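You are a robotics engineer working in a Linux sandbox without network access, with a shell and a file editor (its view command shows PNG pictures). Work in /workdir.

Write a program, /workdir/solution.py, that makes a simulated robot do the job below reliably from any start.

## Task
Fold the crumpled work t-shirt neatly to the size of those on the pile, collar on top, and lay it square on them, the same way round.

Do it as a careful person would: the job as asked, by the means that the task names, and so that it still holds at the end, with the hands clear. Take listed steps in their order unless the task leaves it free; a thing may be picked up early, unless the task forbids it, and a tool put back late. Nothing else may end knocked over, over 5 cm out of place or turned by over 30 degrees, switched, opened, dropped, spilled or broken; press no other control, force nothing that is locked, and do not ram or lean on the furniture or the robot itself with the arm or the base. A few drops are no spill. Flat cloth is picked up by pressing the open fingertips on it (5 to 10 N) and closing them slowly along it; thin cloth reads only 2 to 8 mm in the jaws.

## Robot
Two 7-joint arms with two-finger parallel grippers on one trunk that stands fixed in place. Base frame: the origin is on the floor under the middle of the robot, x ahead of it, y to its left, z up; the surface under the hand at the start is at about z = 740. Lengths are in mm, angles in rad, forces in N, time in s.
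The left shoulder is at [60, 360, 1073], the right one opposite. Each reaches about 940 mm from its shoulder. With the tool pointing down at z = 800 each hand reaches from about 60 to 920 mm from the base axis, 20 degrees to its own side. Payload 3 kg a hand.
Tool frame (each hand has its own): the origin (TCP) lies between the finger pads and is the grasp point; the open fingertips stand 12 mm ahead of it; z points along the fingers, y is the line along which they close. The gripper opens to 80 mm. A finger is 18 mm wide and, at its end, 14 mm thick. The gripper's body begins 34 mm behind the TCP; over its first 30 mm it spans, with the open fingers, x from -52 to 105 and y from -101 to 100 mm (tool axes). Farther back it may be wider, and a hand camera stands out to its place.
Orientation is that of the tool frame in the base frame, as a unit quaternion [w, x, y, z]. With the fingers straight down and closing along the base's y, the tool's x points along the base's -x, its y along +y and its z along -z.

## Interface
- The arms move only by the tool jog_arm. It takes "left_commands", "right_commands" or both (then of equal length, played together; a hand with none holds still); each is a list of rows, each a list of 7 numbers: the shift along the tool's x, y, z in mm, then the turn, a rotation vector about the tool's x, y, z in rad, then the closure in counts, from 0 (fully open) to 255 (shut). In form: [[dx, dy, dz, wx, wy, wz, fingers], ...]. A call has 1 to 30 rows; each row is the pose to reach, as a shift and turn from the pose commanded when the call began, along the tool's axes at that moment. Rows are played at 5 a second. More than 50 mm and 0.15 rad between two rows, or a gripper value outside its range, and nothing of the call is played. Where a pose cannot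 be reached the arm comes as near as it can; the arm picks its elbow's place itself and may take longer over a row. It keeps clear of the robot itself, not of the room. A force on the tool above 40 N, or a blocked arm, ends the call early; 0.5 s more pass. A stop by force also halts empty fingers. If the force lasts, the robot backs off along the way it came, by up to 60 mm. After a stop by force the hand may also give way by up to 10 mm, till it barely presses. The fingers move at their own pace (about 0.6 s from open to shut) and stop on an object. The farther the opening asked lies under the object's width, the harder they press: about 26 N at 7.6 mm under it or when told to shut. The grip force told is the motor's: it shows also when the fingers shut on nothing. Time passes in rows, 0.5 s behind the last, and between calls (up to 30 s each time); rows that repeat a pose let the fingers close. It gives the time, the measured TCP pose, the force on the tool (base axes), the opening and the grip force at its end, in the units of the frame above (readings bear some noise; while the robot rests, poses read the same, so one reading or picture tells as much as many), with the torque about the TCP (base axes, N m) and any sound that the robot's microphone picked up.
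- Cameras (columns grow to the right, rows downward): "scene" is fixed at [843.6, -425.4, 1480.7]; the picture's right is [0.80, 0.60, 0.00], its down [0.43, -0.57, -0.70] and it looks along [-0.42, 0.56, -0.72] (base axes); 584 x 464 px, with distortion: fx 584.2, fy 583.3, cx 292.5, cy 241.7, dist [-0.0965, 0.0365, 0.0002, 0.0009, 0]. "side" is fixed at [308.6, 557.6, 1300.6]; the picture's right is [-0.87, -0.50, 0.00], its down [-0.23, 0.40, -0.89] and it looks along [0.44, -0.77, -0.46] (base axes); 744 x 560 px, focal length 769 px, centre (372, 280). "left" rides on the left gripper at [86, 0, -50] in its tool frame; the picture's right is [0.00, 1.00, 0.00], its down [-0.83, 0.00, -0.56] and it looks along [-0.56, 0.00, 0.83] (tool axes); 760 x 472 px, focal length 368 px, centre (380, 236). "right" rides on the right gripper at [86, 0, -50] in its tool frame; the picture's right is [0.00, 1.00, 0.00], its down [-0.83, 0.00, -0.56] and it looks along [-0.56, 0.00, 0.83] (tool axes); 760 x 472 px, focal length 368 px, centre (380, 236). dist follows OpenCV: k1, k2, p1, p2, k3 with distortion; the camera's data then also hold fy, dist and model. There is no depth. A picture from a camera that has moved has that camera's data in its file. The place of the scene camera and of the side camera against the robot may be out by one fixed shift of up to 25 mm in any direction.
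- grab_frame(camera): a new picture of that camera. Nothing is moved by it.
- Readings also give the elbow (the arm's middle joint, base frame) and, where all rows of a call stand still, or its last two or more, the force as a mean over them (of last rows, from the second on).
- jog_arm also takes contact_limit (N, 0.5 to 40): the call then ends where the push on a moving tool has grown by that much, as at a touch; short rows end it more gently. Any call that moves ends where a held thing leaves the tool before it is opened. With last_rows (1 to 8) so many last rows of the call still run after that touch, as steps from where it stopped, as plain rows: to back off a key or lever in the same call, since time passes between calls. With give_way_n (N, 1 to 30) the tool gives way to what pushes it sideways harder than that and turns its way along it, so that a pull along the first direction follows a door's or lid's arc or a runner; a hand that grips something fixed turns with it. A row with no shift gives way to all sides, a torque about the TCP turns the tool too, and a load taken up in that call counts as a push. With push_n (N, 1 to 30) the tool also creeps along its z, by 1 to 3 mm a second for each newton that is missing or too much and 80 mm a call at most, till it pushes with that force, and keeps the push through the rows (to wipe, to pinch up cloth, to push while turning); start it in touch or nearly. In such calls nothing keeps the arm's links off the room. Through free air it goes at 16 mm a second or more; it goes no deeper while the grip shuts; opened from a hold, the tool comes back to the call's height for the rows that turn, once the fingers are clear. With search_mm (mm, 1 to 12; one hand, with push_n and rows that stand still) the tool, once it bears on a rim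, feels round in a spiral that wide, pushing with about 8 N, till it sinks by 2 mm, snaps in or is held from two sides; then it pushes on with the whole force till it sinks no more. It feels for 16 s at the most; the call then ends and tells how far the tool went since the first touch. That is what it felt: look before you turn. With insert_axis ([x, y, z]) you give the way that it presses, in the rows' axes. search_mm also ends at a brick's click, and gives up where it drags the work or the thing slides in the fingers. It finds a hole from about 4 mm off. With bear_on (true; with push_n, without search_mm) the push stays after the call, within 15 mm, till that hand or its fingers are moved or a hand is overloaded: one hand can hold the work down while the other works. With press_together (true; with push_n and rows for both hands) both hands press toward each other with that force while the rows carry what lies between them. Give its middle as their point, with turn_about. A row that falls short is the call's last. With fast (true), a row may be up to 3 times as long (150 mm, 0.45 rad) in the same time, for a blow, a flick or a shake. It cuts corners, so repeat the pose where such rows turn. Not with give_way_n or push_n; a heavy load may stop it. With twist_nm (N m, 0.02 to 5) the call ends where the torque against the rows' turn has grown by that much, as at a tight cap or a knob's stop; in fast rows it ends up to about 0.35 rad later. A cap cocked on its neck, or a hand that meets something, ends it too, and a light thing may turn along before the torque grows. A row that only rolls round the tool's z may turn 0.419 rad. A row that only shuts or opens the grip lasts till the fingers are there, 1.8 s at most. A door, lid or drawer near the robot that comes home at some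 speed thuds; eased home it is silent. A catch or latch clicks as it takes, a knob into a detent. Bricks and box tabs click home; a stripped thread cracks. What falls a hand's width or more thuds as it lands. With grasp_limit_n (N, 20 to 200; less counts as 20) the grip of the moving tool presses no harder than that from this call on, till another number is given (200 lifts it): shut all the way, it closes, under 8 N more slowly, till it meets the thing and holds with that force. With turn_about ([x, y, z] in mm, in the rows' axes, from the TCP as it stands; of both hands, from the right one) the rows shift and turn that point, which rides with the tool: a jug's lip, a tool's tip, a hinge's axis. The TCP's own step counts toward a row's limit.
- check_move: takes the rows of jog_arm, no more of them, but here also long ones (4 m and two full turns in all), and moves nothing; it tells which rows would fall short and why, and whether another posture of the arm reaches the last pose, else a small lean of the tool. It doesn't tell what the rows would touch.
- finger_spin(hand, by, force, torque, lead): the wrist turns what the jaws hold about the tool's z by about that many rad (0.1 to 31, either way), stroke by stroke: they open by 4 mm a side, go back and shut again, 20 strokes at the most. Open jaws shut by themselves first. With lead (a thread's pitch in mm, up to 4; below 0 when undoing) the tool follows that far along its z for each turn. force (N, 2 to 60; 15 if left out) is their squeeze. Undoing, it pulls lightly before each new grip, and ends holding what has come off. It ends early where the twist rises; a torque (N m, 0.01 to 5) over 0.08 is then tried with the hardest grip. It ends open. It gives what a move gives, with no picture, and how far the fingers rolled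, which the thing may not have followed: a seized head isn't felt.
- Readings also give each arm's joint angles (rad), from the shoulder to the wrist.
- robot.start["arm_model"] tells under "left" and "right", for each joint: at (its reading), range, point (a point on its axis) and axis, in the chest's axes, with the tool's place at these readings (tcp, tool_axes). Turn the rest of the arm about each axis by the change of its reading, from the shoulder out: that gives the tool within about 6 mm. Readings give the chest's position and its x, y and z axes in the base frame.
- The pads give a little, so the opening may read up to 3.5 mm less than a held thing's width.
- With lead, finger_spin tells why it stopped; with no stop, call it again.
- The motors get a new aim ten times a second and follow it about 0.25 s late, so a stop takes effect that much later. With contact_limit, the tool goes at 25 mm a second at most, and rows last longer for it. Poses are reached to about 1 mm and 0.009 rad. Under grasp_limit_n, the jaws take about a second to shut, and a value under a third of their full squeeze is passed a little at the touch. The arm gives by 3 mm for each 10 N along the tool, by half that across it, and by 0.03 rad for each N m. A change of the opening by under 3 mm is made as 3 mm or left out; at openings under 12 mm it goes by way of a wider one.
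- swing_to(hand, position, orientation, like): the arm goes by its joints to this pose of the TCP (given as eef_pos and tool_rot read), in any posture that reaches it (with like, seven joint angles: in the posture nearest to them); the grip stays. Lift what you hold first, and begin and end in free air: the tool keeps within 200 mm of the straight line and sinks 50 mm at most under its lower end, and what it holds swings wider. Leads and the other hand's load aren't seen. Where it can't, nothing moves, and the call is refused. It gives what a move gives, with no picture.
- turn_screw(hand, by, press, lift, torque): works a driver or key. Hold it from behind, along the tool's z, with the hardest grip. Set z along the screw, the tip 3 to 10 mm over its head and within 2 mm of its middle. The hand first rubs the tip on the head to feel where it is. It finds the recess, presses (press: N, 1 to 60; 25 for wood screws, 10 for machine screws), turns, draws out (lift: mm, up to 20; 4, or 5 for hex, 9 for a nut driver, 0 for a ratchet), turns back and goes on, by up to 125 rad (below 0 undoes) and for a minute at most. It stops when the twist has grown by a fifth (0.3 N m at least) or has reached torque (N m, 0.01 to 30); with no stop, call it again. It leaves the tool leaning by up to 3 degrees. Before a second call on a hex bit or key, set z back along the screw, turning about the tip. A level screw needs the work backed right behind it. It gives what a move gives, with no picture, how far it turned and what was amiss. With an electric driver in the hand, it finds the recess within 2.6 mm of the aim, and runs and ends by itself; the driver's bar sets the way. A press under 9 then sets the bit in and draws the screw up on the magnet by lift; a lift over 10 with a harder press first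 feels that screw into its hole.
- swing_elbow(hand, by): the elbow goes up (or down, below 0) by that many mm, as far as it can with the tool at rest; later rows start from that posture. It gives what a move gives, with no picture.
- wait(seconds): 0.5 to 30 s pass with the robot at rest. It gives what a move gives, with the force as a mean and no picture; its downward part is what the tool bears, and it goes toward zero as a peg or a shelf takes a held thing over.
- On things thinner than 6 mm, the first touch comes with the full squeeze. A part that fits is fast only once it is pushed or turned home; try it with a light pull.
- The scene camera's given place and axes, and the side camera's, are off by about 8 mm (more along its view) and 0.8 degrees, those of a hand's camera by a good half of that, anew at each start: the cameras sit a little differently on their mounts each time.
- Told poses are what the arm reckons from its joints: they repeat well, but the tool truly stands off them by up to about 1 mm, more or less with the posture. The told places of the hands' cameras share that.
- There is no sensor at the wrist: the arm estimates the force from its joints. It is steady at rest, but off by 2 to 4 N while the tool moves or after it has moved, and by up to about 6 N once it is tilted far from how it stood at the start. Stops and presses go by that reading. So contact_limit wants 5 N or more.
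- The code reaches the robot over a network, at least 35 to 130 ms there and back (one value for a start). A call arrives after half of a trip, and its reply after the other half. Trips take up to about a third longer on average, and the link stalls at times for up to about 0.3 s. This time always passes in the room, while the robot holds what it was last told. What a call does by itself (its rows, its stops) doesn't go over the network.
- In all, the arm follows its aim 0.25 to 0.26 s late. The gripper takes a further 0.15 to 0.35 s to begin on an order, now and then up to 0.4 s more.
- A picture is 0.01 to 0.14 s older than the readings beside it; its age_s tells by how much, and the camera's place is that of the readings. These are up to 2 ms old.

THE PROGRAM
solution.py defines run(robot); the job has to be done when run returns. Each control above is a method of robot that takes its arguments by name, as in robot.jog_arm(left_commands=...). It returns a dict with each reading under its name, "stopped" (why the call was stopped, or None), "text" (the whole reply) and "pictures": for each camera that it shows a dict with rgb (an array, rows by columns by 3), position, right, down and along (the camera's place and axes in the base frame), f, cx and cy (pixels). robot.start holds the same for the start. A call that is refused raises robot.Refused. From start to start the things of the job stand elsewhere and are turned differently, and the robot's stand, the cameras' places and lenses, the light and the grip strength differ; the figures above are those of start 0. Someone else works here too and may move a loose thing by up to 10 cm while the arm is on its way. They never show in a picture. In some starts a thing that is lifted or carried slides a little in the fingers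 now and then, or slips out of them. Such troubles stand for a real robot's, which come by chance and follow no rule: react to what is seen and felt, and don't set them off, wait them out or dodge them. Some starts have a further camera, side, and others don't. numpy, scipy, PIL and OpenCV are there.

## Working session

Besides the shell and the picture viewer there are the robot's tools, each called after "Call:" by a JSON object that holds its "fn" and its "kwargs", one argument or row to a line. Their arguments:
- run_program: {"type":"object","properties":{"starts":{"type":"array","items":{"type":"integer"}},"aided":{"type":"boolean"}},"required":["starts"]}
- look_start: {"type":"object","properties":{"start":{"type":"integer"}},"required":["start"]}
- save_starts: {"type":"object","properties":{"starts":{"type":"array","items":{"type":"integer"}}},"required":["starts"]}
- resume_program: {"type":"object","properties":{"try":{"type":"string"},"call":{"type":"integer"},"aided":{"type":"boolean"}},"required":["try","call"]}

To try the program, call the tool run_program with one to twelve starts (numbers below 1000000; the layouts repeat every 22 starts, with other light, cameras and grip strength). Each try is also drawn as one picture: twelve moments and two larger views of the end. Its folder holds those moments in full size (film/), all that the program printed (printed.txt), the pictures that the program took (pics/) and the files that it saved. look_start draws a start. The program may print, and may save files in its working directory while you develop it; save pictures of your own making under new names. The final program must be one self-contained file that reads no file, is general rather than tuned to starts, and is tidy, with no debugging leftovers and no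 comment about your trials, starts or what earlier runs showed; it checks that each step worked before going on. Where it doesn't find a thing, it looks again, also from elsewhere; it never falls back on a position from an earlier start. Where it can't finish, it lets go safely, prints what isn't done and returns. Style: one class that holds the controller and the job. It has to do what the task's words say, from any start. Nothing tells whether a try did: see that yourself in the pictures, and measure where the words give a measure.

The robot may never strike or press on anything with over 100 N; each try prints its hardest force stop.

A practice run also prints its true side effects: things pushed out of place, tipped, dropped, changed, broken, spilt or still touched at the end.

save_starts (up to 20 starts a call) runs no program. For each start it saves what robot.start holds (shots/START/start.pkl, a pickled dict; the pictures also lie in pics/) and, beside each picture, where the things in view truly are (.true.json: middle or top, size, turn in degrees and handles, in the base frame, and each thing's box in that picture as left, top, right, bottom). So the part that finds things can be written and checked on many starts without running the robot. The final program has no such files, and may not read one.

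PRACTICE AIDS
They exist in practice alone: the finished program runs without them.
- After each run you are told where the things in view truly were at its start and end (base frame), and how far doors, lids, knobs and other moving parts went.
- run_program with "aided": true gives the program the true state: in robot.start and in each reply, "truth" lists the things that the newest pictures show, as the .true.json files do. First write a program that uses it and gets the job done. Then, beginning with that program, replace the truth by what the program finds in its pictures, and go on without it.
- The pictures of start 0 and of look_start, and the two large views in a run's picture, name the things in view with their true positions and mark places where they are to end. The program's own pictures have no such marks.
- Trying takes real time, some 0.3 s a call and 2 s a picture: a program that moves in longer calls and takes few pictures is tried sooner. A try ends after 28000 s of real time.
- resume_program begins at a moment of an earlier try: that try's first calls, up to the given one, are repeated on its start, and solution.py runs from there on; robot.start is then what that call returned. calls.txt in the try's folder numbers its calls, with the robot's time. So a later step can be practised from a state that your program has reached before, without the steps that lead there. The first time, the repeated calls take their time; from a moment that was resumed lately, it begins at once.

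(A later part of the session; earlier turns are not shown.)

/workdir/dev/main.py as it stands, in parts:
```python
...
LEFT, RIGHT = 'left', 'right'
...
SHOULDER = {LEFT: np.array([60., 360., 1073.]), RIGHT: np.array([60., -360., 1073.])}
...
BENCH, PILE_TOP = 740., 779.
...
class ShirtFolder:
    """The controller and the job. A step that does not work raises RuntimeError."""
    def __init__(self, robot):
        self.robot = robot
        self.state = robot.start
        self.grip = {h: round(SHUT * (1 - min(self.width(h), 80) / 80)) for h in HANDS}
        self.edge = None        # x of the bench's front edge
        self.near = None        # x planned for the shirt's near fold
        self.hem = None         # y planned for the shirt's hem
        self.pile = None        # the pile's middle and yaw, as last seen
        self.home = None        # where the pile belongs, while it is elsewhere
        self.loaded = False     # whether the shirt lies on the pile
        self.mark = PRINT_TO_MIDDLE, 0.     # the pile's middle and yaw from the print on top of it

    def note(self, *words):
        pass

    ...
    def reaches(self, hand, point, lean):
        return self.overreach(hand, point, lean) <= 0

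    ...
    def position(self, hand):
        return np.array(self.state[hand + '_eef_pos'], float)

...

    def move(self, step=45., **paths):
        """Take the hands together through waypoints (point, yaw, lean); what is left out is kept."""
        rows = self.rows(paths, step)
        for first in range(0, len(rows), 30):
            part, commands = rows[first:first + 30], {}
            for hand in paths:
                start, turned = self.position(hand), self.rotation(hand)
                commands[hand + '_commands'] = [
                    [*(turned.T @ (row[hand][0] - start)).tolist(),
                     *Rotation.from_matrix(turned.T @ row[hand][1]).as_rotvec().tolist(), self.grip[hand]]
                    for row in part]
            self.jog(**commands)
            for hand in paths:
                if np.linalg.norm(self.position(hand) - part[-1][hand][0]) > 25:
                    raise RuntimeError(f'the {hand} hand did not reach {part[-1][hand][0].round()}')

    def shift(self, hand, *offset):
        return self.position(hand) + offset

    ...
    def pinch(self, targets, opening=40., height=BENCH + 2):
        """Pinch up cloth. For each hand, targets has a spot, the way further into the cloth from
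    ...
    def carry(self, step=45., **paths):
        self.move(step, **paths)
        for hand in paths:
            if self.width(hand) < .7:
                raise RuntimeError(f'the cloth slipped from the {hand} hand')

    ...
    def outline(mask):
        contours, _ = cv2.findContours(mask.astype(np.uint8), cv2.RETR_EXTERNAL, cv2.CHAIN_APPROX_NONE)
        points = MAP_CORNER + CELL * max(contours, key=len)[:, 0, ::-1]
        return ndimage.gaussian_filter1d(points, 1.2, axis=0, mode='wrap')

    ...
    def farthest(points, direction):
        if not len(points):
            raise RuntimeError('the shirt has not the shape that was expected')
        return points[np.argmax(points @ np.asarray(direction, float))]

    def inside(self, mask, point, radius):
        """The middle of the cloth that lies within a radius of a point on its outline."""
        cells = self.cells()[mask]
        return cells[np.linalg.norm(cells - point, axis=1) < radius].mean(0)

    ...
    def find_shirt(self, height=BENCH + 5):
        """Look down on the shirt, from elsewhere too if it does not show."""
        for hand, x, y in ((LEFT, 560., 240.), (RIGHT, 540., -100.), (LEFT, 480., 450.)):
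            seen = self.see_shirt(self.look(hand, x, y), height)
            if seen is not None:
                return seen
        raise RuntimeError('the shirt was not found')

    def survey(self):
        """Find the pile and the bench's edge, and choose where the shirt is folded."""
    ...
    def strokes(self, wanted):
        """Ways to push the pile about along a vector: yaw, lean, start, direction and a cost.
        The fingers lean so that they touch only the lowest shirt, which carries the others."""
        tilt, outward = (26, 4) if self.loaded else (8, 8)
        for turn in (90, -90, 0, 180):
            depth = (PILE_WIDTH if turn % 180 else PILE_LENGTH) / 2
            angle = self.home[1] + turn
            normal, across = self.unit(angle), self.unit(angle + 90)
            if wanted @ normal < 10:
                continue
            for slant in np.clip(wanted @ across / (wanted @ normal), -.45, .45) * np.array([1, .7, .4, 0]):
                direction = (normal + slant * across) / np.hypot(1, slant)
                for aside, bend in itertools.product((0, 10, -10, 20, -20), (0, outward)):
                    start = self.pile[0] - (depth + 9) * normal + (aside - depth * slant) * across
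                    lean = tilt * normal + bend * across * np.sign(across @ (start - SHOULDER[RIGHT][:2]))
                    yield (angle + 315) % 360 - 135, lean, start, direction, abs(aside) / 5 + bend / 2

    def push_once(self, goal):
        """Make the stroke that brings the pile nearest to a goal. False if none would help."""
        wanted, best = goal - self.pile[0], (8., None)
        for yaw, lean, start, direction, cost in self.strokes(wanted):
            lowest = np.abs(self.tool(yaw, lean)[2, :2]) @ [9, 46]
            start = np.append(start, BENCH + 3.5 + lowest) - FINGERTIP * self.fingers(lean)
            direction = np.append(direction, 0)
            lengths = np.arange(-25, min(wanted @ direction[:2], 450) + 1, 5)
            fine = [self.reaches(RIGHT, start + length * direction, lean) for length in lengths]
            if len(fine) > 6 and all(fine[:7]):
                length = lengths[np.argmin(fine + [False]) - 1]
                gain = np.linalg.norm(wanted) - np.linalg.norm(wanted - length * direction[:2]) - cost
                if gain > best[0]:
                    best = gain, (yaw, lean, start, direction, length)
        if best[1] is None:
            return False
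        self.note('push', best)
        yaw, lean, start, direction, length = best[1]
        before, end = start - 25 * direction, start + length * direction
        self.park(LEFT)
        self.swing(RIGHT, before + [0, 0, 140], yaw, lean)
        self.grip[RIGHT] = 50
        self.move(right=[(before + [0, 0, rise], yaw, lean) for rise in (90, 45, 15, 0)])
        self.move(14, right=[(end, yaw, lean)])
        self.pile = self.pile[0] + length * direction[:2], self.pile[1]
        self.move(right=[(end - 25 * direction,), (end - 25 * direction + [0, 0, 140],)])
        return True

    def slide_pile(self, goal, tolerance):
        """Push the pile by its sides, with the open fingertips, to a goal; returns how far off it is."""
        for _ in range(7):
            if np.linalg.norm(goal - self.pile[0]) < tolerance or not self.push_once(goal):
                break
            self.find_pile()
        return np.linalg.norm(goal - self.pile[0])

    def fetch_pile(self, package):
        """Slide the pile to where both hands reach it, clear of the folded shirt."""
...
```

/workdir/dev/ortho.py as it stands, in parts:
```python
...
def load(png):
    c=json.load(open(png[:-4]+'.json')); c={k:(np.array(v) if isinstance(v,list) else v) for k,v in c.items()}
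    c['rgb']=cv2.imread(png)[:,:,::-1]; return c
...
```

```bash
cd /workdir; cat dev/hook.py dev/mk.sh dev/lib.py dev/p3.py dev/p5.py; ls dev runs | head -150
```

```text
# ---- development harness
import time, traceback
class Dev(ShirtFolder):
    limit=420
    def __init__(s, robot):
        s.f=open('log.txt','w'); s.t0=time.time(); s.calls=0
        super().__init__(robot)
        for h in HANDS:
            if s.width(h)<15: s.grip[h]=255
    def fmt(s,v):
        if isinstance(v,(np.ndarray,list,tuple)): return '['+' '.join(s.fmt(x) for x in v)+']'
        if isinstance(v,dict): return '{'+' '.join(f'{k}:{s.fmt(x)}' for k,x in v.items())+'}'
        if isinstance(v,(float,np.floating)): return f'{v:.0f}' if abs(v)>=20 else f'{v:.2f}'.rstrip('0').rstrip('.')
        return str(v)
    def note(s,*w): print(f"{s.state['clock']:.0f}",*[s.fmt(x) for x in w],file=s.f,flush=True)
    def jog(s,**k):
        import sys
        if s.state['clock']>s.limit: raise TimeoutError('dev limit')
        try: super().jog(**k)
        finally:
            r=s.state; f=sys._getframe(1)
            while f.f_code.co_name in ('move','carry','set_grips','press','tension'): f=f.f_back
            short=[l[:150] for l in r['text'].splitlines() if 'out of reach' in l or 'short' in l]
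            s.note('  .',f.f_code.co_name,*[f"{h[0]}:{s.fmt(r[h+'_eef_pos'])} F{[round(v) for v in r[h+'_ft_force']]} w{r[h+'_grip_width']}" for h in HANDS],r['stopped'] or '',*short)
    def picture(s,hand):
        r=s.robot.grab_frame(camera=hand); s.calls+=1
        for t in r.get('truth',[]):
            if 'own_corners' in t: s.note('  T',s.calls,t['own_corners'],'neck',t['neck'],'open',t['lies_open'],'top',t['top_z'],'box',t['corners'] if t['lies_open']<.5 else '')
            elif 'folded' in t['name'] and s.home is not None: s.note('  P',{k:v for k,v in t.items() if k not in('name','box')})
        return r['pictures'][hand]
def run(robot):
    d=Dev(robot)
    try: plan(d); print('ok',round(d.state['clock']),round(time.time()-d.t0))
    except Exception as e:
        traceback.print_exc(file=d.f); print('EXC',round(d.state['clock']),repr(e)[:150])
    d.f.close()
def plan(d): d.run()
#!/bin/bash
# usage: mk.sh [plan.py]
cd /workdir; cat dev/main.py dev/hook.py ${1:+dev/lib.py} $1 > solution.py; python3 -c "import ast;ast.parse(open('solution.py').read())" && echo built
def setup(d):
    d.edge,d.near,d.hem=380.,440.,-200.; d.pile=(np.array([716.,-530.]),3.); d.limit=1e4
def trial(d,h,spot,yaw,lean,opening=40,n=2,push=7,pics=False,lift=25,plain=False):
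    c=round(255*(1-opening/80)); d.grip[h]=c; lean=np.array(lean,float)
    p=np.append(spot,BENCH+2)-12*d.fingers(lean)
    d.move(**{h:[(p+[0,0,r],yaw,lean) for r in (50,15,6)]})
    d.set_grips([h],[c]*4,push_n=push); z0=d.position(h)[2]-p[2]
    if pics: d.picture(h)
    t=d.state['clock']
    try: d.set_grips([h],list(np.linspace(c,255,n+1)[1:]),**({} if plain else {'push_n':push}))
    except RuntimeError as e: d.note('stop')
    w=d.width(h); t=d.state['clock']-t
    if pics: d.picture(h)
    d.move(**{h:[(d.shift(h,0,0,lift),)]}); w2=d.width(h)
    if pics: d.picture(h)
    d.move(**{h:[(d.shift(h,0,0,4-lift),)]})
    d.grip[h]=c; d.move(**{h:[(None,)]*3+[(d.shift(h,0,0,50),)]})
    d.note('TRIAL',spot,yaw,lean,'op',opening,'n',n,'push',push,'z',z0,'->',w,w2,'t',t,'plain',plain)
def chk(d,**paths):
    cmd={}
    for h,P in paths.items():
        s,R=d.position(h),d.rotation(h)
        cmd[h+'_commands']=[[*(R.T@(np.array(p,float)-s)).tolist(),*Rotation.from_matrix(R.T@d.tool(y,np.array(l,float))).as_rotvec().tolist(),d.grip[h]] for p,y,l in P]
    try: return d.robot.check_move(**cmd)['text']
    except d.robot.Refused as e: return 'REFUSED '+str(e)
def plan(d):
    setup(d)
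    shirt,_=d.see_shirt(d.picture(LEFT)); neck,sh,sl,hem=d.landmarks(shirt)
    d.fold_sleeve(d.fold_far_side(shirt,neck,sh,hem),neck,sl); d.fold_hem(); d.measure_package()
    d.robot.grab_frame(camera='scene')
    d.swing(LEFT,[560,620,900],-90,(0,-35)); d.picture(LEFT)
def setup(d):
    d.edge,d.near,d.hem=380.,440.,-200.; d.pile=(np.array([716.,-530.]),3.); d.limit=1e4
def plan(d):
    setup(d)
    d.stack()
    d.swing(RIGHT,[716,-200,960],-90,(0,-25)); d.picture(RIGHT)
dev:
base.py
col.py
e1.py
e10.py
e11.py
e12.py
e13.py
e14.py
e15.py
e16.py
e17.py
e18.py
e19.py
e2.py
e20.py
e21.py
e22.py
e23.py
e24.py
e25.py
e26.py
e27.py
e28.py
e29.py
e3.py
e30.py
e31.py
e32.py
e33.py
e4.py
e5.py
e6.py
e7.py
e8.py
e9.py
hook.py
kin.py
last.sh
lib.py
main.py
main_v2.py
main_v3.py
mk.sh
mock.py
mont.py
ortho.py
outl.py
ov.py
p1.py
p2.py
p3.py
p4.py
p5.py
pinches.py
pv.py
raw.py
rv.py
sv.py
t1.py
t2.py
t3.py
t4.py
t5.py
top.sh

runs:
003_start1
004_start1
005_start1
006_start1
007_start1
008_start1
009_start1
010_start1
011_start1
012_start1
013_start1
014_start11
014_start4
014_start9
015_start4
015_start9
016_start1
017_start1
018_start1
019_start1
020_start1
021_start1
022_start1
023_start1
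024_start1
025_start1
026_start1
027_start1
028_start1
029_start1
030_start1
031_start1
032_start1
033_start1
034_start1
035_start1
036_start1
037_start1
038_start1
039_start1
040_start1
041_start1
042_start1
043_start0
043_start10
043_start12
043_start14
043_start15
043_start16
043_start19
043_start2
043_start21
043_start4
043_start6
043_start7
044_start0
044_start1
044_start10
044_start11
044_start2
044_start3
044_start4
044_start5
044_start6
044_start7
044_start8
044_start9
045_start12
045_start13
045_start14
045_start15
045_start16
045_start17
045_start18
045_start19
045_start20
045_start21
045_start22
045_start23
046_start18
047_start18
048_start18
049_start12
```

```bash
cd /workdir; ls runs | tail -15; cat runs/061_start18/log.txt | cut -c1-330; cat runs/061_start18/printed.txt | tail -20
```

```text
047_start18
048_start18
049_start12
050_start18
051_start18
052_start18
053_start18
054_start18
055_start18
056_start18
057_start18
058_start18
059_start18
060_start18
061_start18
280   T 1 [[627 428 765] [512 372 795] [529 344 745] [545 302 748]] neck [582 456 742] open 0.28 top 800 box [[708 131 746] [687 460 748] [439 448 752] [424 143 765]]
280 package [[577 298] 90 344 286] fill 0.92
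286   T 2 [[627 428 765] [512 372 795] [529 344 745] [545 302 748]] neck [582 456 742] open 0.28 top 800 box [[708 131 746] [687 460 748] [439 448 752] [424 143 765]]
286 pile [[714 -534] 3.56]
286 push [400 [-86 [-0.5 7.98] [719 -687 757] [-0.03 1 0] 400]]
290   . push_once l:[400 540 1150] F[0, 1, -1] w34.3 r:[720 -712 758] F[0, -1, 0] w64.8 
298   . push_once l:[400 540 1150] F[-1, 1, -1] w34.3 r:[706 -302 758] F[0, -2, -2] w64.8 
298   . push_once l:[400 540 1150] F[-1, 0, -2] w34.3 r:[707 -288 756] F[-1, -4, -1] w64.8 
301   . push_once l:[400 540 1150] F[0, 1, -1] w34.3 r:[708 -310 896] F[1, -2, -1] w64.8 
303   T 3 [[627 428 765] [512 372 795] [529 344 745] [545 302 748]] neck [582 456 742] open 0.28 top 800 box [[708 131 746] [687 460 748] [439 448 752] [424 143 765]]
303 pile [[686 -141] 7.16]
303 push [14.58 [184 [7.98 0.5] [495 -236 757] [0.88 0.47 0] 15]]
310   . push_once l:[400 540 1150] F[1, 0, 0] w34.3 r:[473 -248 758] F[-1, -1, 0] w64.8 
312   . push_once l:[400 540 1150] F[1, 0, 0] w34.3 r:[507 -230 757] F[-2, -1, -2] w64.8 
314   . push_once l:[400 540 1150] F[-1, 0, 1] w34.3 r:[485 -241 897] F[-1, 0, -2] w64.8 
320   T 4 [[627 428 765] [512 372 795] [529 344 745] [545 302 748]] neck [582 456 742] open 0.28 top 800 box [[708 131 746] [687 460 748] [439 448 752] [424 143 765]]
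320 pile [[700 -135] 6.67]
326   T 5 [[627 428 765] [512 372 795] [529 344 745] [545 302 748]] neck [582 456 742] open 0.28 top 800 box [[708 131 746] [687 460 748] [439 448 752] [424 143 765]]
326 package [[577 298] 90 344 286] fill 0.92
336   . pinch l:[700 153 766] F[0, 0, 1] w56.4 r:[453 153 766] F[1, -1, -1] w55.7 
337   . pinch l:[699 154 758] F[3, -1, 6] w56.4 r:[456 154 761] F[-2, -3, 4] w55.7 
341   . pinch l:[699 154 758] F[-1, 1, 8] w7.7 r:[456 156 761] F[-1, 0, 6] w7.4 
345   . lay_on_pile l:[685 327 1187] F[-1, -1, -2] w7.2 r:[468 222 1186] F[0, -2, -2] w7.0 
350   . lay_on_pile l:[876 12.2 1190] F[3, -3, 1] w7.0 r:[903 -228 1192] F[-2, -2, -2] w6.7 
352   . lay_on_pile l:[876 12.2 1190] F[2, -4, 0] w7.0 r:[903 -228 1192] F[-1, -2, -2] w6.7 
357   . lay_on_pile l:[519 -31 814] F[3, -1, 3] w7.2 r:[546 -272 815] F[2, 0, 1] w7.2 
358   . let_go l:[518 -31 813] F[2, 0, 1] w34.1 r:[545 -273 814] F[1, -1, -1] w34.1 
360   . let_go l:[518 -30 902] F[0, 2, -1] w34.1 r:[545 -273 903] F[0, 0, -2] w34.1 
365   T 6 [[779 -34 783] [776 -218 801] [754 -217 808] [722 -126 788]] neck [846 -111 781] open 0.3 top 820 box [[830 -276 775] [836 -14 797] [495 -22 808] [522 -300 810]]
365 stack [[19.76 21] -0.97] over [18.12 32] [-21 6.2]
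365 push [391 [94 [5.61 -26] [683 21 761] [0.04 -1 0] 395]]
370   . push_once l:[400 540 1150] F[0, -1, 1] w34.1 r:[682 46 761] F[-1, 3, 1] w64.1 
373   . push_once l:[400 539 1150] F[0, -1, 0] w34.1 r:[688 -104 767] F[-1, 2, 0] w64.1 stopped in row 13 (right hand): the force on the tool passed its limit at 40 N (the readings are from after the stop); the commanded pose is now the measured one
Traceback (most recent call last):
  File "solution.py", line 867, in run
    try: plan(d); print('ok',round(d.state['clock']),round(time.time()-d.t0))
         ~~~~^^^
  File "solution.py", line 901, in plan
    d.stack()
    ~~~~~~~^^
  File "solution.py", line 816, in stack
    self.slide_pile(self.home[0], 15)
    ~~~~~~~~~~~~~~~^^^^^^^^^^^^^^^^^^
  File "solution.py", line 724, in slide_pile
    if np.linalg.norm(goal - self.pile[0]) < tolerance or not self.push_once(goal):
                                                              ~~~~~~~~~~~~~~^^^^^^
  File "solution.py", line 716, in push_once
    self.move(14, right=[(end, yaw, lean)])
    ~~~~~~~~~^^^^^^^^^^^^^^^^^^^^^^^^^^^^^^
  File "solution.py", line 179, in move
    self.jog(**commands)
    ~~~~~~~~^^^^^^^^^^^^
  File "solution.py", line 853, in jog
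    try: super().jog(**k)
         ~~~~~~~~~~~^^^^^
  File "solution.py", line 138, in jog
    raise RuntimeError(f"a move was stopped: {self.state['stopped']}")
RuntimeError: a move was stopped: stopped in row 13 (right hand): the force on the tool passed its limit at 40 N (the readings are from after the stop); the commanded pose is now the measured one
EXC 373 RuntimeError('a move was stopped: stopped in row 13 (right hand): the force on the tool passed its limit at 40 N (the readings are from after the stop
```

```bash
cd /workdir; tail -32 runs/061_start18/calls.txt | cut -c1-200; cat runs/060_start18/log.txt | tail -22 | cut -c1-330
```

```text
131 290.3 s jog_arm
132 297.6 s jog_arm
133 298.4 s jog_arm
134 300.8 s jog_arm
135 303.0 s swing_to
136 303.1 s grab_frame
137 308.4 s swing_to
138 310.0 s jog_arm
139 311.9 s jog_arm
140 314.4 s jog_arm
141 319.5 s swing_to
142 319.6 s grab_frame
143 322.8 s swing_to
144 325.5 s swing_to
145 325.6 s grab_frame
146 330.6 s swing_to
147 334.4 s swing_to
148 336.0 s jog_arm
149 337.4 s jog_arm
150 340.6 s jog_arm
151 344.6 s jog_arm
152 350.1 s jog_arm
153 351.7 s jog_arm
154 356.9 s jog_arm
155 358.5 s jog_arm
156 359.5 s jog_arm
157 362.0 s swing_to
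158 365.3 s swing_to
159 365.4 s grab_frame
160 368.3 s swing_to
161 369.9 s jog_arm
162 373.0 s jog_arm
318   T 1 [[627 428 765] [512 372 795] [529 344 745] [545 302 748]] neck [582 456 742] open 0.28 top 800 box [[708 131 746] [687 460 748] [439 448 752] [424 143 765]]
318 package [[577 298] 90 172 143] fill 0.92
328   . pinch l:[700 143 766] F[-1, 0, 2] w56.4 r:[453 142 766] F[0, -1, 0] w55.7 
330   . pinch l:[699 143 760] F[0, 1, 1] w56.4 r:[454 142 762] F[-2, -2, 4] w55.7 
333   . pinch l:[699 143 759] F[-3, 2, 8] w5.0 r:[455 144 761] F[-1, -1, 7] w6.2 
337   . lay_on_pile l:[684 314 1189] F[1, -1, -2] w4.8 r:[470 211 1188] F[1, -2, -4] w6.0 
342   . lay_on_pile l:[870 46 1191] F[1, -3, 0] w4.8 r:[897 -192 1192] F[0, -1, -2] w5.8 
344   . lay_on_pile l:[870 46 1191] F[2, -2, -2] w4.8 r:[896 -192 1192] F[-1, -1, -2] w5.8 
349   . lay_on_pile l:[510 5.6 813] F[2, 0, 1] w4.6 r:[535 -233 814] F[1, -1, 2] w6.0 
355   . let_go l:[510 5.9 813] F[1, -1, 1] w34.6 r:[534 -234 813] F[0, 0, 0] w34.8 
356   . let_go l:[509 5.9 903] F[0, -1, 0] w34.6 r:[534 -234 902] F[0, 0, -1] w34.8 
362   T 2 [[767 18 786] [794 -182 785] [749 -175 805] [725 -107 799]] neck [847 -75 781] open 0.31 top 822 box [[841 -230 776] [834 24 796] [494 15 800] [521 -263 803]]
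362 pile [[681 -102] 6.5 185 163]
364   T 3 [[767 18 786] [794 -182 785] [749 -175 805] [725 -107 799]] neck [847 -75 781] open 0.31 top 822 box [[841 -230 776] [834 24 796] [494 15 800] [521 -263 803]]
364   P {centre:[705 -86 769] size:[286 372 20] yaw:-85 tilt:0 foot_top_z:[760 779]}
364   P {centre:[710 -82 749] size:[286 372 20] yaw:-87 tilt:0 foot_top_z:[736 762]}
366   T 4 [[767 18 786] [794 -182 785] [749 -175 805] [725 -107 799]] neck [847 -75 781] open 0.31 top 822 box [[841 -230 776] [834 24 796] [494 15 800] [521 -263 803]]
366   P {centre:[705 -86 769] size:[286 372 20] yaw:-85 tilt:0 foot_top_z:[760 779]}
366   P {centre:[710 -82 749] size:[286 372 20] yaw:-87 tilt:0 foot_top_z:[736 762]}
```

```bash
cd /workdir; ls shots | head -40; ls shots/18 shots/18/pics; python3 - <<'E'
import json,glob
for s in (18,0,6,3):
    f=glob.glob(f'shots/{s}/pics/*scene*.true.json')[0]
    for t in json.load(open(f)) if isinstance(json.load(open(f)),list) else json.load(open(f)).get('things',[]):
        print(s,t)
E
```

```text
0
1
10
100
1000
11
12
13
14
15
16
17
18
19
2
20
21
22
23
24
3
4
45
5
6
7
8
9
shots/18:
pics
start.pkl

shots/18/pics:
000_left.json
000_left.png
000_left.true.json
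000_right.json
000_right.png
000_right.true.json
000_scene.json
000_scene.png
000_scene.true.json
000_side.json
000_side.png
000_side.true.json
18 {'name': 'blue work t-shirt', 'centre': [530.0, -9.0, 752.0], 'corners': [[645.0, 206.0, 742.0], [484.0, 275.0, 758.0], [413.0, -244.0, 750.0], [625.0, -243.0, 753.0]], 'top_z': 792.0, 'own_corners': [[483.0, -266.0, 741.0], [630.0, -139.0, 742.0], [595.0, 147.0, 744.0], [510.0, -218.0, 741.0]], 'lies_open': 0.33, 'neck': [632.0, 127.0, 742.0], 'box': [89, 236, 471, 488]}
18 {'name': 'folded work t-shirt', 'centre': [716.0, -528.0, 769.0], 'size': [286.0, 372.0, 20.0], 'yaw': -87.0, 'tilt': 0, 'foot_top_z': [760.0, 779.0]}
0 {'name': 'blue work t-shirt', 'centre': [704.0, 23.0, 752.0], 'corners': [[854.0, 215.0, 742.0], [707.0, 310.0, 758.0], [548.0, -189.0, 750.0], [758.0, -225.0, 753.0]], 'top_z': 792.0, 'own_corners': [[614.0, -223.0, 741.0], [780.0, -123.0, 742.0], [794.0, 165.0, 744.0], [648.0, -180.0, 741.0]], 'lies_open': 0.33, 'neck': [828.0, 139.0, 742.0], 'box': [225, 252, 564, 490]}
0 {'name': 'folded work t-shirt', 'centre': [790.0, -491.0, 769.0], 'size': [286.0, 372.0, 20.0], 'yaw': -93.0, 'tilt': 0, 'foot_top_z': [760.0, 779.0]}
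6 {'name': 'blue work t-shirt', 'centre': [764.0, 100.0, 752.0], 'corners': [[866.0, 321.0, 742.0], [702.0, 381.0, 758.0], [660.0, -142.0, 750.0], [872.0, -129.0, 753.0]], 'top_z': 792.0, 'own_corners': [[731.0, -160.0, 741.0], [871.0, -25.0, 742.0], [820.0, 258.0, 744.0], [756.0, -111.0, 741.0]], 'lies_open': 0.33, 'neck': [858.0, 241.0, 742.0], 'box': [124, 258, 390, 474]}
6 {'name': 'folded work t-shirt', 'centre': [816.0, -445.0, 769.0], 'size': [286.0, 372.0, 20.0], 'yaw': -89.0, 'tilt': 0, 'foot_top_z': [760.0, 779.0], 'box': [-18, 167, 156, 297]}
6 {'name': 'folded work t-shirt', 'centre': [822.0, -453.0, 749.0], 'size': [286.0, 372.0, 20.0], 'yaw': -91.0, 'tilt': 0, 'foot_top_z': [736.0, 762.0], 'box': [12, 217, 157, 300]}
3 {'name': 'blue work t-shirt', 'centre': [671.0, 53.0, 752.0], 'corners': [[814.0, 251.0, 742.0], [664.0, 341.0, 758.0], [523.0, -164.0, 750.0], [733.0, -192.0, 753.0]], 'top_z': 792.0, 'own_corners': [[589.0, -196.0, 741.0], [753.0, -90.0, 742.0], [756.0, 198.0, 744.0], [623.0, -152.0, 741.0]], 'lies_open': 0.33, 'neck': [791.0, 174.0, 742.0], 'box': [211, 236, 463, 490]}
3 {'name': 'folded work t-shirt', 'centre': [754.0, -516.0, 769.0], 'size': [286.0, 372.0, 20.0], 'yaw': -89.0, 'tilt': 0, 'foot_top_z': [760.0, 779.0]}
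3 {'name': 'folded work t-shirt', 'centre': [760.0, -523.0, 749.0], 'size': [286.0, 372.0, 20.0], 'yaw': -91.0, 'tilt': 0, 'foot_top_z': [736.0, 762.0]}
```

View /workdir/start0/pics/000_scene.png

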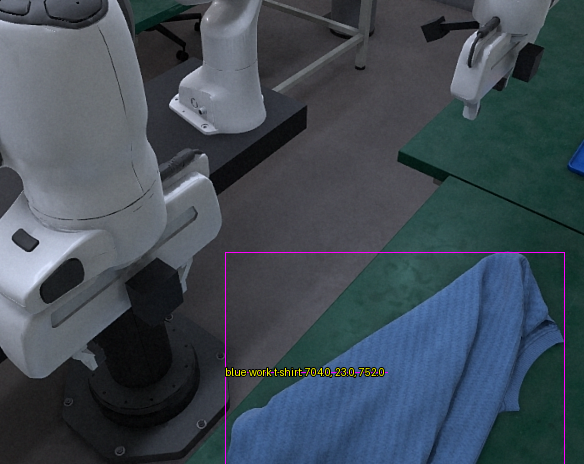

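```bash
cd /workdir; cat > tmp/r.py <<'E'
import sys; sys.path.insert(0,'dev')
from main import *
d=ShirtFolder.__new__(ShirtFolder)
for lean in ((0,-26),(0,-20),(0,-15),(2,-20),(4,-20),(-3,-20),(0,-8)):
    out=[]
    for y in (60,40,20,0,-50,-100,-200,-300):
        x=max(x for x in range(400,1000,2) if d.reaches(RIGHT,np.array([x,y,756.]),np.array(lean,float)))
        out.append((y,x))
    print(lean,out)
E
python3 tmp/r.py; python3 - <<'E'
import json,glob
for s in range(22):
    for f in sorted(glob.glob(f'/workdir/shots/{s}/pics/*.true.json')):
        T=json.load(open(f)); T=T if isinstance(T,list) else T['things']
        p=[t for t in T if 'folded' in t['name']]
        if p: print(s,[(t['centre'],t['yaw']) for t in p]); break
E
```

```text
(0, -26) [(60, 650), (40, 668), (20, 684), (0, 698), (-50, 732), (-100, 758), (-200, 800), (-300, 828)]
(0, -20) [(60, 670), (40, 686), (20, 700), (0, 714), (-50, 744), (-100, 770), (-200, 808), (-300, 832)]
(0, -15) [(60, 686), (40, 700), (20, 714), (0, 726), (-50, 756), (-100, 780), (-200, 814), (-300, 836)]
(2, -20) [(60, 678), (40, 694), (20, 708), (0, 722), (-50, 752), (-100, 778), (-200, 816), (-300, 840)]
(4, -20) [(60, 686), (40, 700), (20, 716), (0, 728), (-50, 760), (-100, 784), (-200, 822), (-300, 846)]
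(-3, -20) [(60, 660), (40, 674), (20, 690), (0, 704), (-50, 734), (-100, 760), (-200, 798), (-300, 822)]
(0, -8) [(60, 704), (40, 718), (20, 730), (0, 742), (-50, 768), (-100, 790), (-200, 822), (-300, 840)]
0 [([790.0, -491.0, 769.0], -93.0)]
2 [([728.0, -442.0, 769.0], -90.0), ([734.0, -450.0, 749.0], -92.0)]
3 [([754.0, -516.0, 769.0], -89.0), ([760.0, -523.0, 749.0], -91.0)]
4 [([713.0, -377.0, 769.0], -91.0), ([719.0, -386.0, 749.0], -93.0)]
5 [([672.0, -542.0, 769.0], -88.0), ([677.0, -548.0, 749.0], -90.0)]
6 [([816.0, -445.0, 769.0], -89.0), ([822.0, -453.0, 749.0], -91.0)]
7 [([610.0, -510.0, 769.0], -95.0), ([615.0, -525.0, 749.0], -97.0)]
8 [([759.0, -448.0, 769.0], -100.0), ([762.0, -457.0, 749.0], -102.0)]
9 [([684.0, -398.0, 769.0], -96.0), ([687.0, -412.0, 749.0], -99.0)]
11 [([683.0, -390.0, 769.0], -95.0), ([687.0, -405.0, 749.0], -98.0)]
13 [([653.0, -449.0, 769.0], -86.0), ([658.0, -452.0, 749.0], -88.0)]
14 [([821.0, -526.0, 769.0], -92.0)]
15 [([800.0, -410.0, 769.0], -82.0), ([805.0, -410.0, 749.0], -85.0)]
16 [([724.0, -458.0, 769.0], -94.0), ([729.0, -472.0, 749.0], -97.0)]
18 [([716.0, -528.0, 769.0], -87.0)]
19 [([715.0, -432.0, 769.0], -81.0), ([720.0, -430.0, 749.0], -83.0)]
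20 [([778.0, -446.0, 769.0], -85.0), ([783.0, -449.0, 749.0], -88.0)]
21 [([785.0, -447.0, 769.0], -91.0), ([790.0, -457.0, 749.0], -94.0)]
```

```bash
cd /workdir; cp dev/main.py dev/main_v4.py; python3 - <<'E'
s=open('dev/main.py').read()
s=s.replace('''    def move(self, step=45., **paths):
        """Take the hands together through waypoints (point, yaw, lean); what is left out is kept."""
        rows = self.rows(paths, step)
        for first in range(0, len(rows), 30):
            part, commands = rows[first:first + 30], {}
''','''    def move(self, step=45., limit=None, **paths):
        """Take the hands together through waypoints (point, yaw, lean); what is left out is kept.
        With a limit, the move ends where the push on a hand has grown by that many newtons."""
        rows = self.rows(paths, step)
        for first in range(0, len(rows), 30):
            part, commands = rows[first:first + 30], {'contact_limit': limit} if limit else {}
''')
s=s.replace("tilt, outward = (26, 4) if self.loaded else (8, 8)","tilt, outward = self.style if self.loaded else (8, 8)")
s=s.replace("BENCH + 3.5 + lowest","BENCH + self.gap + lowest")
s=s.replace('''        self.move(14, right=[(end, yaw, lean)])
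        self.pile = self.pile[0] + length * direction[:2], self.pile[1]
        self.move(right=[(end - 25 * direction,), (end - 25 * direction + [0, 0, 140],)])
''','''        try:
            self.move(14, self.push_limit, right=[(end, yaw, lean)])
        except RuntimeError as trouble:
            self.note('jam', trouble)
        self.pile = self.pile[0] + max((self.position(RIGHT) - start) @ direction, 0) * direction[:2], self.pile[1]
        after = self.position(RIGHT) - 25 * direction
        self.move(right=[(after + [0, 0, 5],), (after + [0, 0, 140],)])
''')
s=s.replace("        self.loaded = False ","        self.style, self.gap, self.push_limit = (20, 0), 2.5, None\n        self.loaded = False ")
open('dev/main.py','w').write(s)
E
cat > dev/p6.py <<'E'
def plan(d):
    d.survey()
    shirt,_=d.find_shirt(BENCH+12); pts=d.outline(shirt)
    pts=pts[(pts[:,0]>d.edge+15)&(np.linalg.norm(pts-SHOULDER[LEFT][:2],axis=1)<800)]
    tip=d.farthest(pts,[0,1]); spot=d.inside(shirt,tip,70)
    d.pinch({LEFT:(spot,spot-tip,[-90,-180])},50.,BENCH+6)
    d.carry(left=[(d.shift(LEFT,0,0,200),),([560,470,1400],-90,(40,0))])
    park=d.park; d.park=lambda h: h==RIGHT and park(h)
    see=d.see_print
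    def sp(p):
        l=d.loaded; d.loaded=False; r=see(p); d.loaded=l; return r
    d.see_print=sp
    for style,gap,limit in (((20,0),2.5,20),((24,0),2.,None)):
        d.loaded=False; d.gap,d.push_limit=3.5,None
        try: d.fetch_pile((np.array([577,298.]),90,360,286))
        except RuntimeError as e: d.note('TROUBLE',e)
        d.loaded=True; d.style,d.gap,d.push_limit=style,gap,limit
        d.note('RETURN',style,gap,limit,d.pile,d.home)
        d.note('RETURNED',d.slide_pile(d.home[0],15),d.pile,d.home)
E
sed -i "s/elif 'folded' in t\['name'\] and s.home is not None: s.note('  P',{k:v for k,v in t.items() if k not in('name','box')})/elif 'folded' in t['name'] and s.home is not None: s.note('  P',t['centre'],t['yaw'],t['foot_top_z'])/" dev/hook.py; dev/mk.sh dev/p6.py
```

```text
built
```

Call:
{"fn": "run_program", "kwargs": {
  "starts": [0,6,14,7,8,19,15,4],
  "aided": true
}}

```text
start 0: the program ran to its end; ended at 60 s after 33 calls; force stops 3, the hardest at 40 N; side effects: work pile was pushed out of place; work tee is still touched; picture: runs/062_start0/film.png
truly, at the start (base frame, mm): blue work t-shirt middle [704.0, 23.0, 752.0], its own corners (two of the hem, then the upper outer ends) [[614.0, -223.0, 741.0], [780.0, -123.0, 742.0], [794.0, 165.0, 744.0], [648.0, -180.0, 741.0]], the middle of its top edge [828.0, 139.0, 742.0], 33% lying open; folded work t-shirt middle [790.0, -491.0, 769.0], turned -93.0 degrees
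truly, at the end (base frame, mm): blue work t-shirt middle [574.0, 453.0, 1122.0], its own corners (two of the hem, then the upper outer ends) [[491.0, 454.0, 778.0], [626.0, 363.0, 957.0], [607.0, 456.0, 1278.0], [538.0, 523.0, 874.0]], the middle of its top edge [653.0, 454.0, 1209.0], 7% lying open
ok 60 408

start 6: the program ran to its end; ended at 65 s after 33 calls; force stops 3, the hardest at 40 N; side effects: work pile was pushed out of place; work tee is still touched; picture: runs/062_start6/film.png
truly, at the start (base frame, mm): blue work t-shirt middle [764.0, 100.0, 752.0], its own corners (two of the hem, then the upper outer ends) [[731.0, -160.0, 741.0], [871.0, -25.0, 742.0], [820.0, 258.0, 744.0], [756.0, -111.0, 741.0]], the middle of its top edge [858.0, 241.0, 742.0], 33% lying open; folded work t-shirt middle [816.0, -445.0, 769.0], turned -89.0 degrees; folded work t-shirt middle [822.0, -453.0, 749.0], turned -91.0 degrees
truly, at the end (base frame, mm): blue work t-shirt middle [575.0, 451.0, 1112.0], its own corners (two of the hem, then the upper outer ends) [[544.0, 425.0, 762.0], [642.0, 393.0, 944.0], [617.0, 459.0, 1279.0], [522.0, 496.0, 865.0]], the middle of its top edge [663.0, 473.0, 1208.0], 6% lying open
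ok 64 423

start 14: the program ran to its end; ended at 31 s after 15 calls; force stops 0; side effects: work tee is still touched; picture: runs/062_start14/film.png
truly, at the start (base frame, mm): blue work t-shirt middle [688.0, -14.0, 752.0], its own corners (two of the hem, then the upper outer ends) [[669.0, -276.0, 741.0], [802.0, -133.0, 742.0], [735.0, 147.0, 744.0], [691.0, -225.0, 741.0]], the middle of its top edge [775.0, 132.0, 742.0], 33% lying open; folded work t-shirt middle [821.0, -526.0, 769.0], turned -92.0 degrees
truly, at the end (base frame, mm): blue work t-shirt middle [575.0, 459.0, 1115.0], its own corners (two of the hem, then the upper outer ends) [[524.0, 429.0, 772.0], [649.0, 396.0, 939.0], [621.0, 476.0, 1269.0], [503.0, 501.0, 873.0]], the middle of its top edge [659.0, 487.0, 1206.0], 7% lying open
ok 31 186

start 7: the program ran to its end; ended at 132 s after 59 calls; force stops 1, the hardest at 40 N; side effects: work tee is still touched; picture: runs/062_start7/film.png
truly, at the start (base frame, mm): blue work t-shirt middle [627.0, 26.0, 752.0], its own corners (two of the hem, then the upper outer ends) [[494.0, -199.0, 741.0], [676.0, -131.0, 742.0], [742.0, 149.0, 744.0], [536.0, -163.0, 741.0]], the middle of its top edge [771.0, 118.0, 742.0], 33% lying open; folded work t-shirt middle [610.0, -510.0, 769.0], turned -95.0 degrees; folded work t-shirt middle [615.0, -525.0, 749.0], turned -97.0 degrees
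truly, at the end (base frame, mm): blue work t-shirt middle [573.0, 447.0, 1121.0], its own corners (two of the hem, then the upper outer ends) [[485.0, 468.0, 779.0], [627.0, 361.0, 950.0], [603.0, 443.0, 1277.0], [559.0, 500.0, 873.0]], the middle of its top edge [655.0, 428.0, 1220.0], 7% lying open; folded work t-shirt middle [599.0, -501.0, 769.0], turned -93.0 degrees; folded work t-shirt middle [603.0, -512.0, 749.0], turned -96.0 degrees
EXC 132 RuntimeError('the right hand did not reach [ 376. -389.  897.]')

start 8: the program ran to its end; ended at 74 s after 33 calls; force stops 0; side effects: work pile was pushed out of place; work tee is still touched; picture: runs/062_start8/film.png
truly, at the start (base frame, mm): blue work t-shirt middle [716.0, 44.0, 752.0], its own corners (two of the hem, then the upper outer ends) [[660.0, -212.0, 741.0], [812.0, -90.0, 742.0], [786.0, 197.0, 744.0], [689.0, -165.0, 741.0]], the middle of its top edge [823.0, 176.0, 742.0], 33% lying open; folded work t-shirt middle [759.0, -448.0, 769.0], turned -100.0 degrees; folded work t-shirt middle [762.0, -457.0, 749.0], turned -102.0 degrees
truly, at the end (base frame, mm): blue work t-shirt middle [572.0, 451.0, 1121.0], its own corners (two of the hem, then the upper outer ends) [[514.0, 423.0, 777.0], [599.0, 372.0, 942.0], [614.0, 474.0, 1276.0], [521.0, 473.0, 879.0]], the middle of its top edge [627.0, 480.0, 1195.0], 7% lying open
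ok 74 454

start 19: the program ran to its end; ended at 138 s after 57 calls; force stops 1, the hardest at 40 N; side effects: work pile was pushed out of place; work tee is still touched; picture: runs/062_start19/film.png
truly, at the start (base frame, mm): blue work t-shirt middle [644.0, 86.0, 752.0], its own corners (two of the hem, then the upper outer ends) [[632.0, -175.0, 741.0], [761.0, -30.0, 742.0], [688.0, 249.0, 744.0], [652.0, -124.0, 741.0]], the middle of its top edge [728.0, 234.0, 742.0], 33% lying open; folded work t-shirt middle [715.0, -432.0, 769.0], turned -81.0 degrees; folded work t-shirt middle [720.0, -430.0, 749.0], turned -83.0 degrees
truly, at the end (base frame, mm): blue work t-shirt middle [571.0, 446.0, 1115.0], its own corners (two of the hem, then the upper outer ends) [[509.0, 409.0, 768.0], [643.0, 392.0, 952.0], [597.0, 467.0, 1272.0], [522.0, 457.0, 866.0]], the middle of its top edge [628.0, 480.0, 1192.0], 7% lying open
ok 137 776

start 15: the program ran to its end; ended at 81 s after 45 calls; force stops 5, the hardest at 40 N; side effects: work pile was pushed out of place; work tee is still touched; picture: runs/062_start15/film.png
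truly, at the start (base frame, mm): blue work t-shirt middle [655.0, 116.0, 752.0], its own corners (two of the hem, then the upper outer ends) [[566.0, -131.0, 741.0], [732.0, -29.0, 742.0], [744.0, 258.0, 744.0], [601.0, -88.0, 741.0]], the middle of its top edge [778.0, 233.0, 742.0], 33% lying open; folded work t-shirt middle [800.0, -410.0, 769.0], turned -82.0 degrees; folded work t-shirt middle [805.0, -410.0, 749.0], turned -85.0 degrees
truly, at the end (base frame, mm): blue work t-shirt middle [569.0, 447.0, 1116.0], its own corners (two of the hem, then the upper outer ends) [[527.0, 427.0, 768.0], [627.0, 368.0, 946.0], [603.0, 455.0, 1271.0], [522.0, 498.0, 871.0]], the middle of its top edge [661.0, 456.0, 1211.0], 7% lying open
ok 81 507

start 4: the program ran to its end; ended at 44 s after 21 calls; force stops 0; side effects: work pile was pushed out of place; work tee is still touched; picture: runs/062_start4/film.png
truly, at the start (base frame, mm): blue work t-shirt middle [663.0, 115.0, 752.0], its own corners (two of the hem, then the upper outer ends) [[605.0, -141.0, 741.0], [758.0, -20.0, 742.0], [735.0, 267.0, 744.0], [634.0, -94.0, 741.0]], the middle of its top edge [771.0, 246.0, 742.0], 33% lying open; folded work t-shirt middle [713.0, -377.0, 769.0], turned -91.0 degrees; folded work t-shirt middle [719.0, -386.0, 749.0], turned -93.0 degrees
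truly, at the end (base frame, mm): blue work t-shirt middle [571.0, 448.0, 1119.0], its own corners (two of the hem, then the upper outer ends) [[509.0, 428.0, 773.0], [628.0, 372.0, 957.0], [602.0, 451.0, 1278.0], [523.0, 493.0, 868.0]], the middle of its top edge [651.0, 450.0, 1205.0], 7% lying open
ok 43 250
```

```bash
cd /workdir; for s in 0 6 14 4 8; do echo == $s; grep -v ' T ' runs/062_start$s/log.txt | grep -v '\. pinch\|\. plan' | sed 's/l:\[[^]]*\] F\[[^]]*\] w[0-9.]* //' | cut -c1-200; done
```

```text
== 0
5 pile [[801 -494] -2.93]
5 edge 538 near 500 hem -179
26 pile [[799 -492] -2.56]
26 push [293 [-93 [8.35 7.64] [793 -646 763] [-0.11 0.99 0] 370]]
31   . push_once r:[796 -670 763] F[-2, 0, -1] w64.0 
37   . push_once r:[757 -307 769] F[-1, 0, 1] w64.0 stopped in row 29 (right hand): the force on the tool passed its limit at 40 N (the readings are from after the stop); the commanded pose is now the
37 jam a move was stopped: stopped in row 29 (right hand): the force on the tool passed its limit at 40 N (the readings are from after the stop); the commanded pose is now the measured one
38   . push_once r:[760 -333 908] F[0, -1, 0] w64.0 
41 pile [[850 -163] -24]
41 push [9.39 [-93 [8.35 7.64] [866 -317 763] [-0.26 0.97 0] 75]]
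45   . push_once r:[876 -341 780] F[-8, 0, 25] w62.8 
46   . push_once r:[877 -338 782] F[-3, 0, 3] w63.6 stopped in row 3 (right hand): the force on the tool passed its limit at 40 N (the readings are from after the stop); the commanded pose is now the 
46 jam a move was stopped: stopped in row 3 (right hand): the force on the tool passed its limit at 40 N (the readings are from after the stop); the commanded pose is now the measured one
47   . push_once r:[884 -362 919] F[-1, 0, 0] w64.0 
50 pile [[848 -161] -23]
50 push [8.37 [-93 [8.35 7.64] [865 -315 763] [-0.26 0.97 0] 70]]
54   . push_once r:[876 -340 780] F[-5, -1, 24] w62.8 
55   . push_once r:[874 -333 782] F[-3, 1, 3] w63.6 stopped in row 3 (right hand): the force on the tool passed its limit at 40 N (the readings are from after the stop); the commanded pose is now the 
55 jam a move was stopped: stopped in row 3 (right hand): the force on the tool passed its limit at 40 N (the readings are from after the stop); the commanded pose is now the measured one
56   . push_once r:[880 -357 919] F[-1, 0, -1] w64.0 
59 pile [[848 -155] -23]
59 TROUBLE the pile did not slide within reach of both hands
59 RETURN [20 0] 2.5 20 [[848 -155] -23] [[799 -492] -2.56]
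59 RETURNED 341 [[848 -155] -23] [[799 -492] -2.56]
60 pile [[848 -155] -23]
60 TROUBLE the pile did not slide within reach of both hands
60 RETURN [24 0] 2 None [[848 -155] -23] [[799 -492] -2.56]
60 RETURNED 341 [[848 -155] -23] [[799 -492] -2.56]
== 6
5 pile [[822 -452] 1.7]
5 edge 582 near 544 hem -119
31 pile [[818 -453] 1.48]
31 push [224 [-89 [7.79 8.2] [811 -607 763] [-0.03 1 0] 325]]
35   . push_once r:[813 -632 764] F[1, 2, -1] w63.9 
40   . push_once r:[804 -366 768] F[1, 0, 0] w63.9 stopped in row 22 (right hand): the force on the tool passed its limit at 40 N (the readings are from after the stop); the commanded pose is now the 
40 jam a move was stopped: stopped in row 22 (right hand): the force on the tool passed its limit at 40 N (the readings are from after the stop); the commanded pose is now the measured one
42   . push_once r:[805 -392 907] F[3, 3, -1] w63.9 
44 pile [[847 -216] -12.53]
44 push [35 [-89 [7.79 8.2] [855 -369 763] [-0.2 0.98 0] 115]]
48   . push_once r:[860 -393 764] F[1, 2, 3] w63.9 
50   . push_once r:[850 -347 766] F[3, -1, -1] w64.2 stopped in row 6 (right hand): the force on the tool passed its limit at 40 N (the readings are from after the stop); the commanded pose is now the
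50 jam a move was stopped: stopped in row 6 (right hand): the force on the tool passed its limit at 40 N (the readings are from after the stop); the commanded pose is now the measured one
51   . push_once r:[857 -372 906] F[0, 0, 0] w63.9 
54 pile [[849 -183] -12.14]
54 push [14.51 [-89 [7.79 8.2] [857 -336 763] [-0.2 0.98 0] 80]]
58   . push_once r:[862 -360 764] F[-1, 1, 4] w63.9 
60   . push_once r:[850 -301 767] F[0, 0, -1] w63.9 stopped in row 7 (right hand): the force on the tool passed its limit at 40 N (the readings are from after the stop); the commanded pose is now the 
60 jam a move was stopped: stopped in row 7 (right hand): the force on the tool passed its limit at 40 N (the readings are from after the stop); the commanded pose is now the measured one
61   . push_once r:[856 -326 907] F[1, 2, -2] w63.9 
63 pile [[853 -138] -11.96]
63 TROUBLE the pile did not slide within reach of both hands
63 RETURN [20 0] 2.5 20 [[853 -138] -11.96] [[818 -453] 1.48]
63 RETURNED 317 [[853 -138] -11.96] [[818 -453] 1.48]
64 pile [[853 -138] -11.93]
64 TROUBLE the pile did not slide within reach of both hands
64 RETURN [24 0] 2 None [[853 -138] -11.93] [[818 -453] 1.48]
64 RETURNED 316 [[853 -138] -11.93] [[818 -453] 1.48]
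== 14
5 pile [[824 -522] -1.46]
5 edge 538 near 500 hem -179
30 pile [[829 -523] -1.19]
30 TROUBLE the pile did not slide within reach of both hands
30 RETURN [20 0] 2.5 20 [[829 -523] -1.19] [[829 -523] -1.19]
30 RETURNED 0 [[829 -523] -1.19] [[829 -523] -1.19]
31 pile [[829 -523] -1.37]
31 TROUBLE the pile did not slide within reach of both hands
31 RETURN [24 0] 2 None [[829 -523] -1.37] [[829 -523] -1.19]
31 RETURNED 0.37 [[829 -523] -1.37] [[829 -523] -1.19]
== 4
4 pile [[711 -378] -0.79]
4 edge 484 near 479 hem -163
30 pile [[713 -376] -0.82]
30 push [245 [-91 [0.11 8] [729 -530 757] [-0.11 0.99 0] 245]]
34   . push_once r:[731 -554 758] F[0, 0, 1] w64.0 
38   . push_once r:[700 -287 755] F[1, -1, 1] w64.0 
40   . push_once r:[703 -312 896] F[1, 0, 0] w64.0 
42 pile [[707 -132] 2.05]
42 RETURN [20 0] 2.5 20 [[707 -132] 2.05] [[713 -376] -0.82]
42 RETURNED 245 [[707 -132] 2.05] [[713 -376] -0.82]
43 pile [[708 -131] 2.14]
43 RETURN [24 0] 2 None [[708 -131] 2.14] [[713 -376] -0.82]
43 RETURNED 245 [[708 -131] 2.14] [[713 -376] -0.82]
== 8
5 pile [[752 -448] -10.22]
5 edge 478 near 473 hem -200
30 pile [[753 -447] -10.27]
30 push [310 [-100 [1.43 7.87] [780 -608 757] [-0.24 0.97 0] 330]]
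35   . push_once r:[786 -632 756] F[2, 0, -1] w64.1 
40   . push_once r:[702 -287 755] F[1, -2, 0] w64.1 
42   . push_once r:[708 -312 895] F[0, 1, -1] w64.1 
44 pile [[773 -144] -14.62]
44 TROUBLE the pile did not slide within reach of both hands
44 RETURN [20 0] 2.5 20 [[773 -144] -14.62] [[753 -447] -10.27]
44 push [43 [170 [19.68 -3.57] [592 -26 757] [0.82 -0.57 0] 155]]
50   . push_once r:[571 -11.5 757] F[1, 0, -1] w64.1 
53   . push_once r:[612 -39 758] F[0, 1, -1] w64.1 stopped in row 5 (right hand): the force on the tool changed by as much as was asked; the commanded pose now lies on the row's line, as far along as 
53 jam a move was stopped: stopped in row 5 (right hand): the force on the tool changed by as much as was asked; the commanded pose now lies on the row's line, as far along as the tool got
54   . push_once r:[591 -25 897] F[2, -1, -1] w64.1 
58 pile [[790 -149] -13.55]
58 push [34 [170 [19.68 -3.57] [609 -31 757] [0.82 -0.57 0] 135]]
64   . push_once r:[589 -17 757] F[0, 1, 0] w64.1 
68   . push_once r:[649 -57 761] F[0, 0, -2] w64.1 stopped in row 7 (right hand): the force on the tool changed by as much as was asked; the commanded pose now lies on the row's line, as far along as 
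68 jam a move was stopped: stopped in row 7 (right hand): the force on the tool changed by as much as was asked; the commanded pose now lies on the row's line, as far along as the tool got
69   . push_once r:[628 -44 901] F[0, 0, -1] w64.1 
73 pile [[824 -166] -12.28]
73 RETURNED 290 [[824 -166] -12.28] [[753 -447] -10.27]
74 pile [[824 -166] -12.4]
74 TROUBLE the pile did not slide within reach of both hands
74 RETURN [24 0] 2 None [[824 -166] -12.4] [[753 -447] -10.27]
74 RETURNED 290 [[824 -166] -12.4] [[753 -447] -10.27]
```

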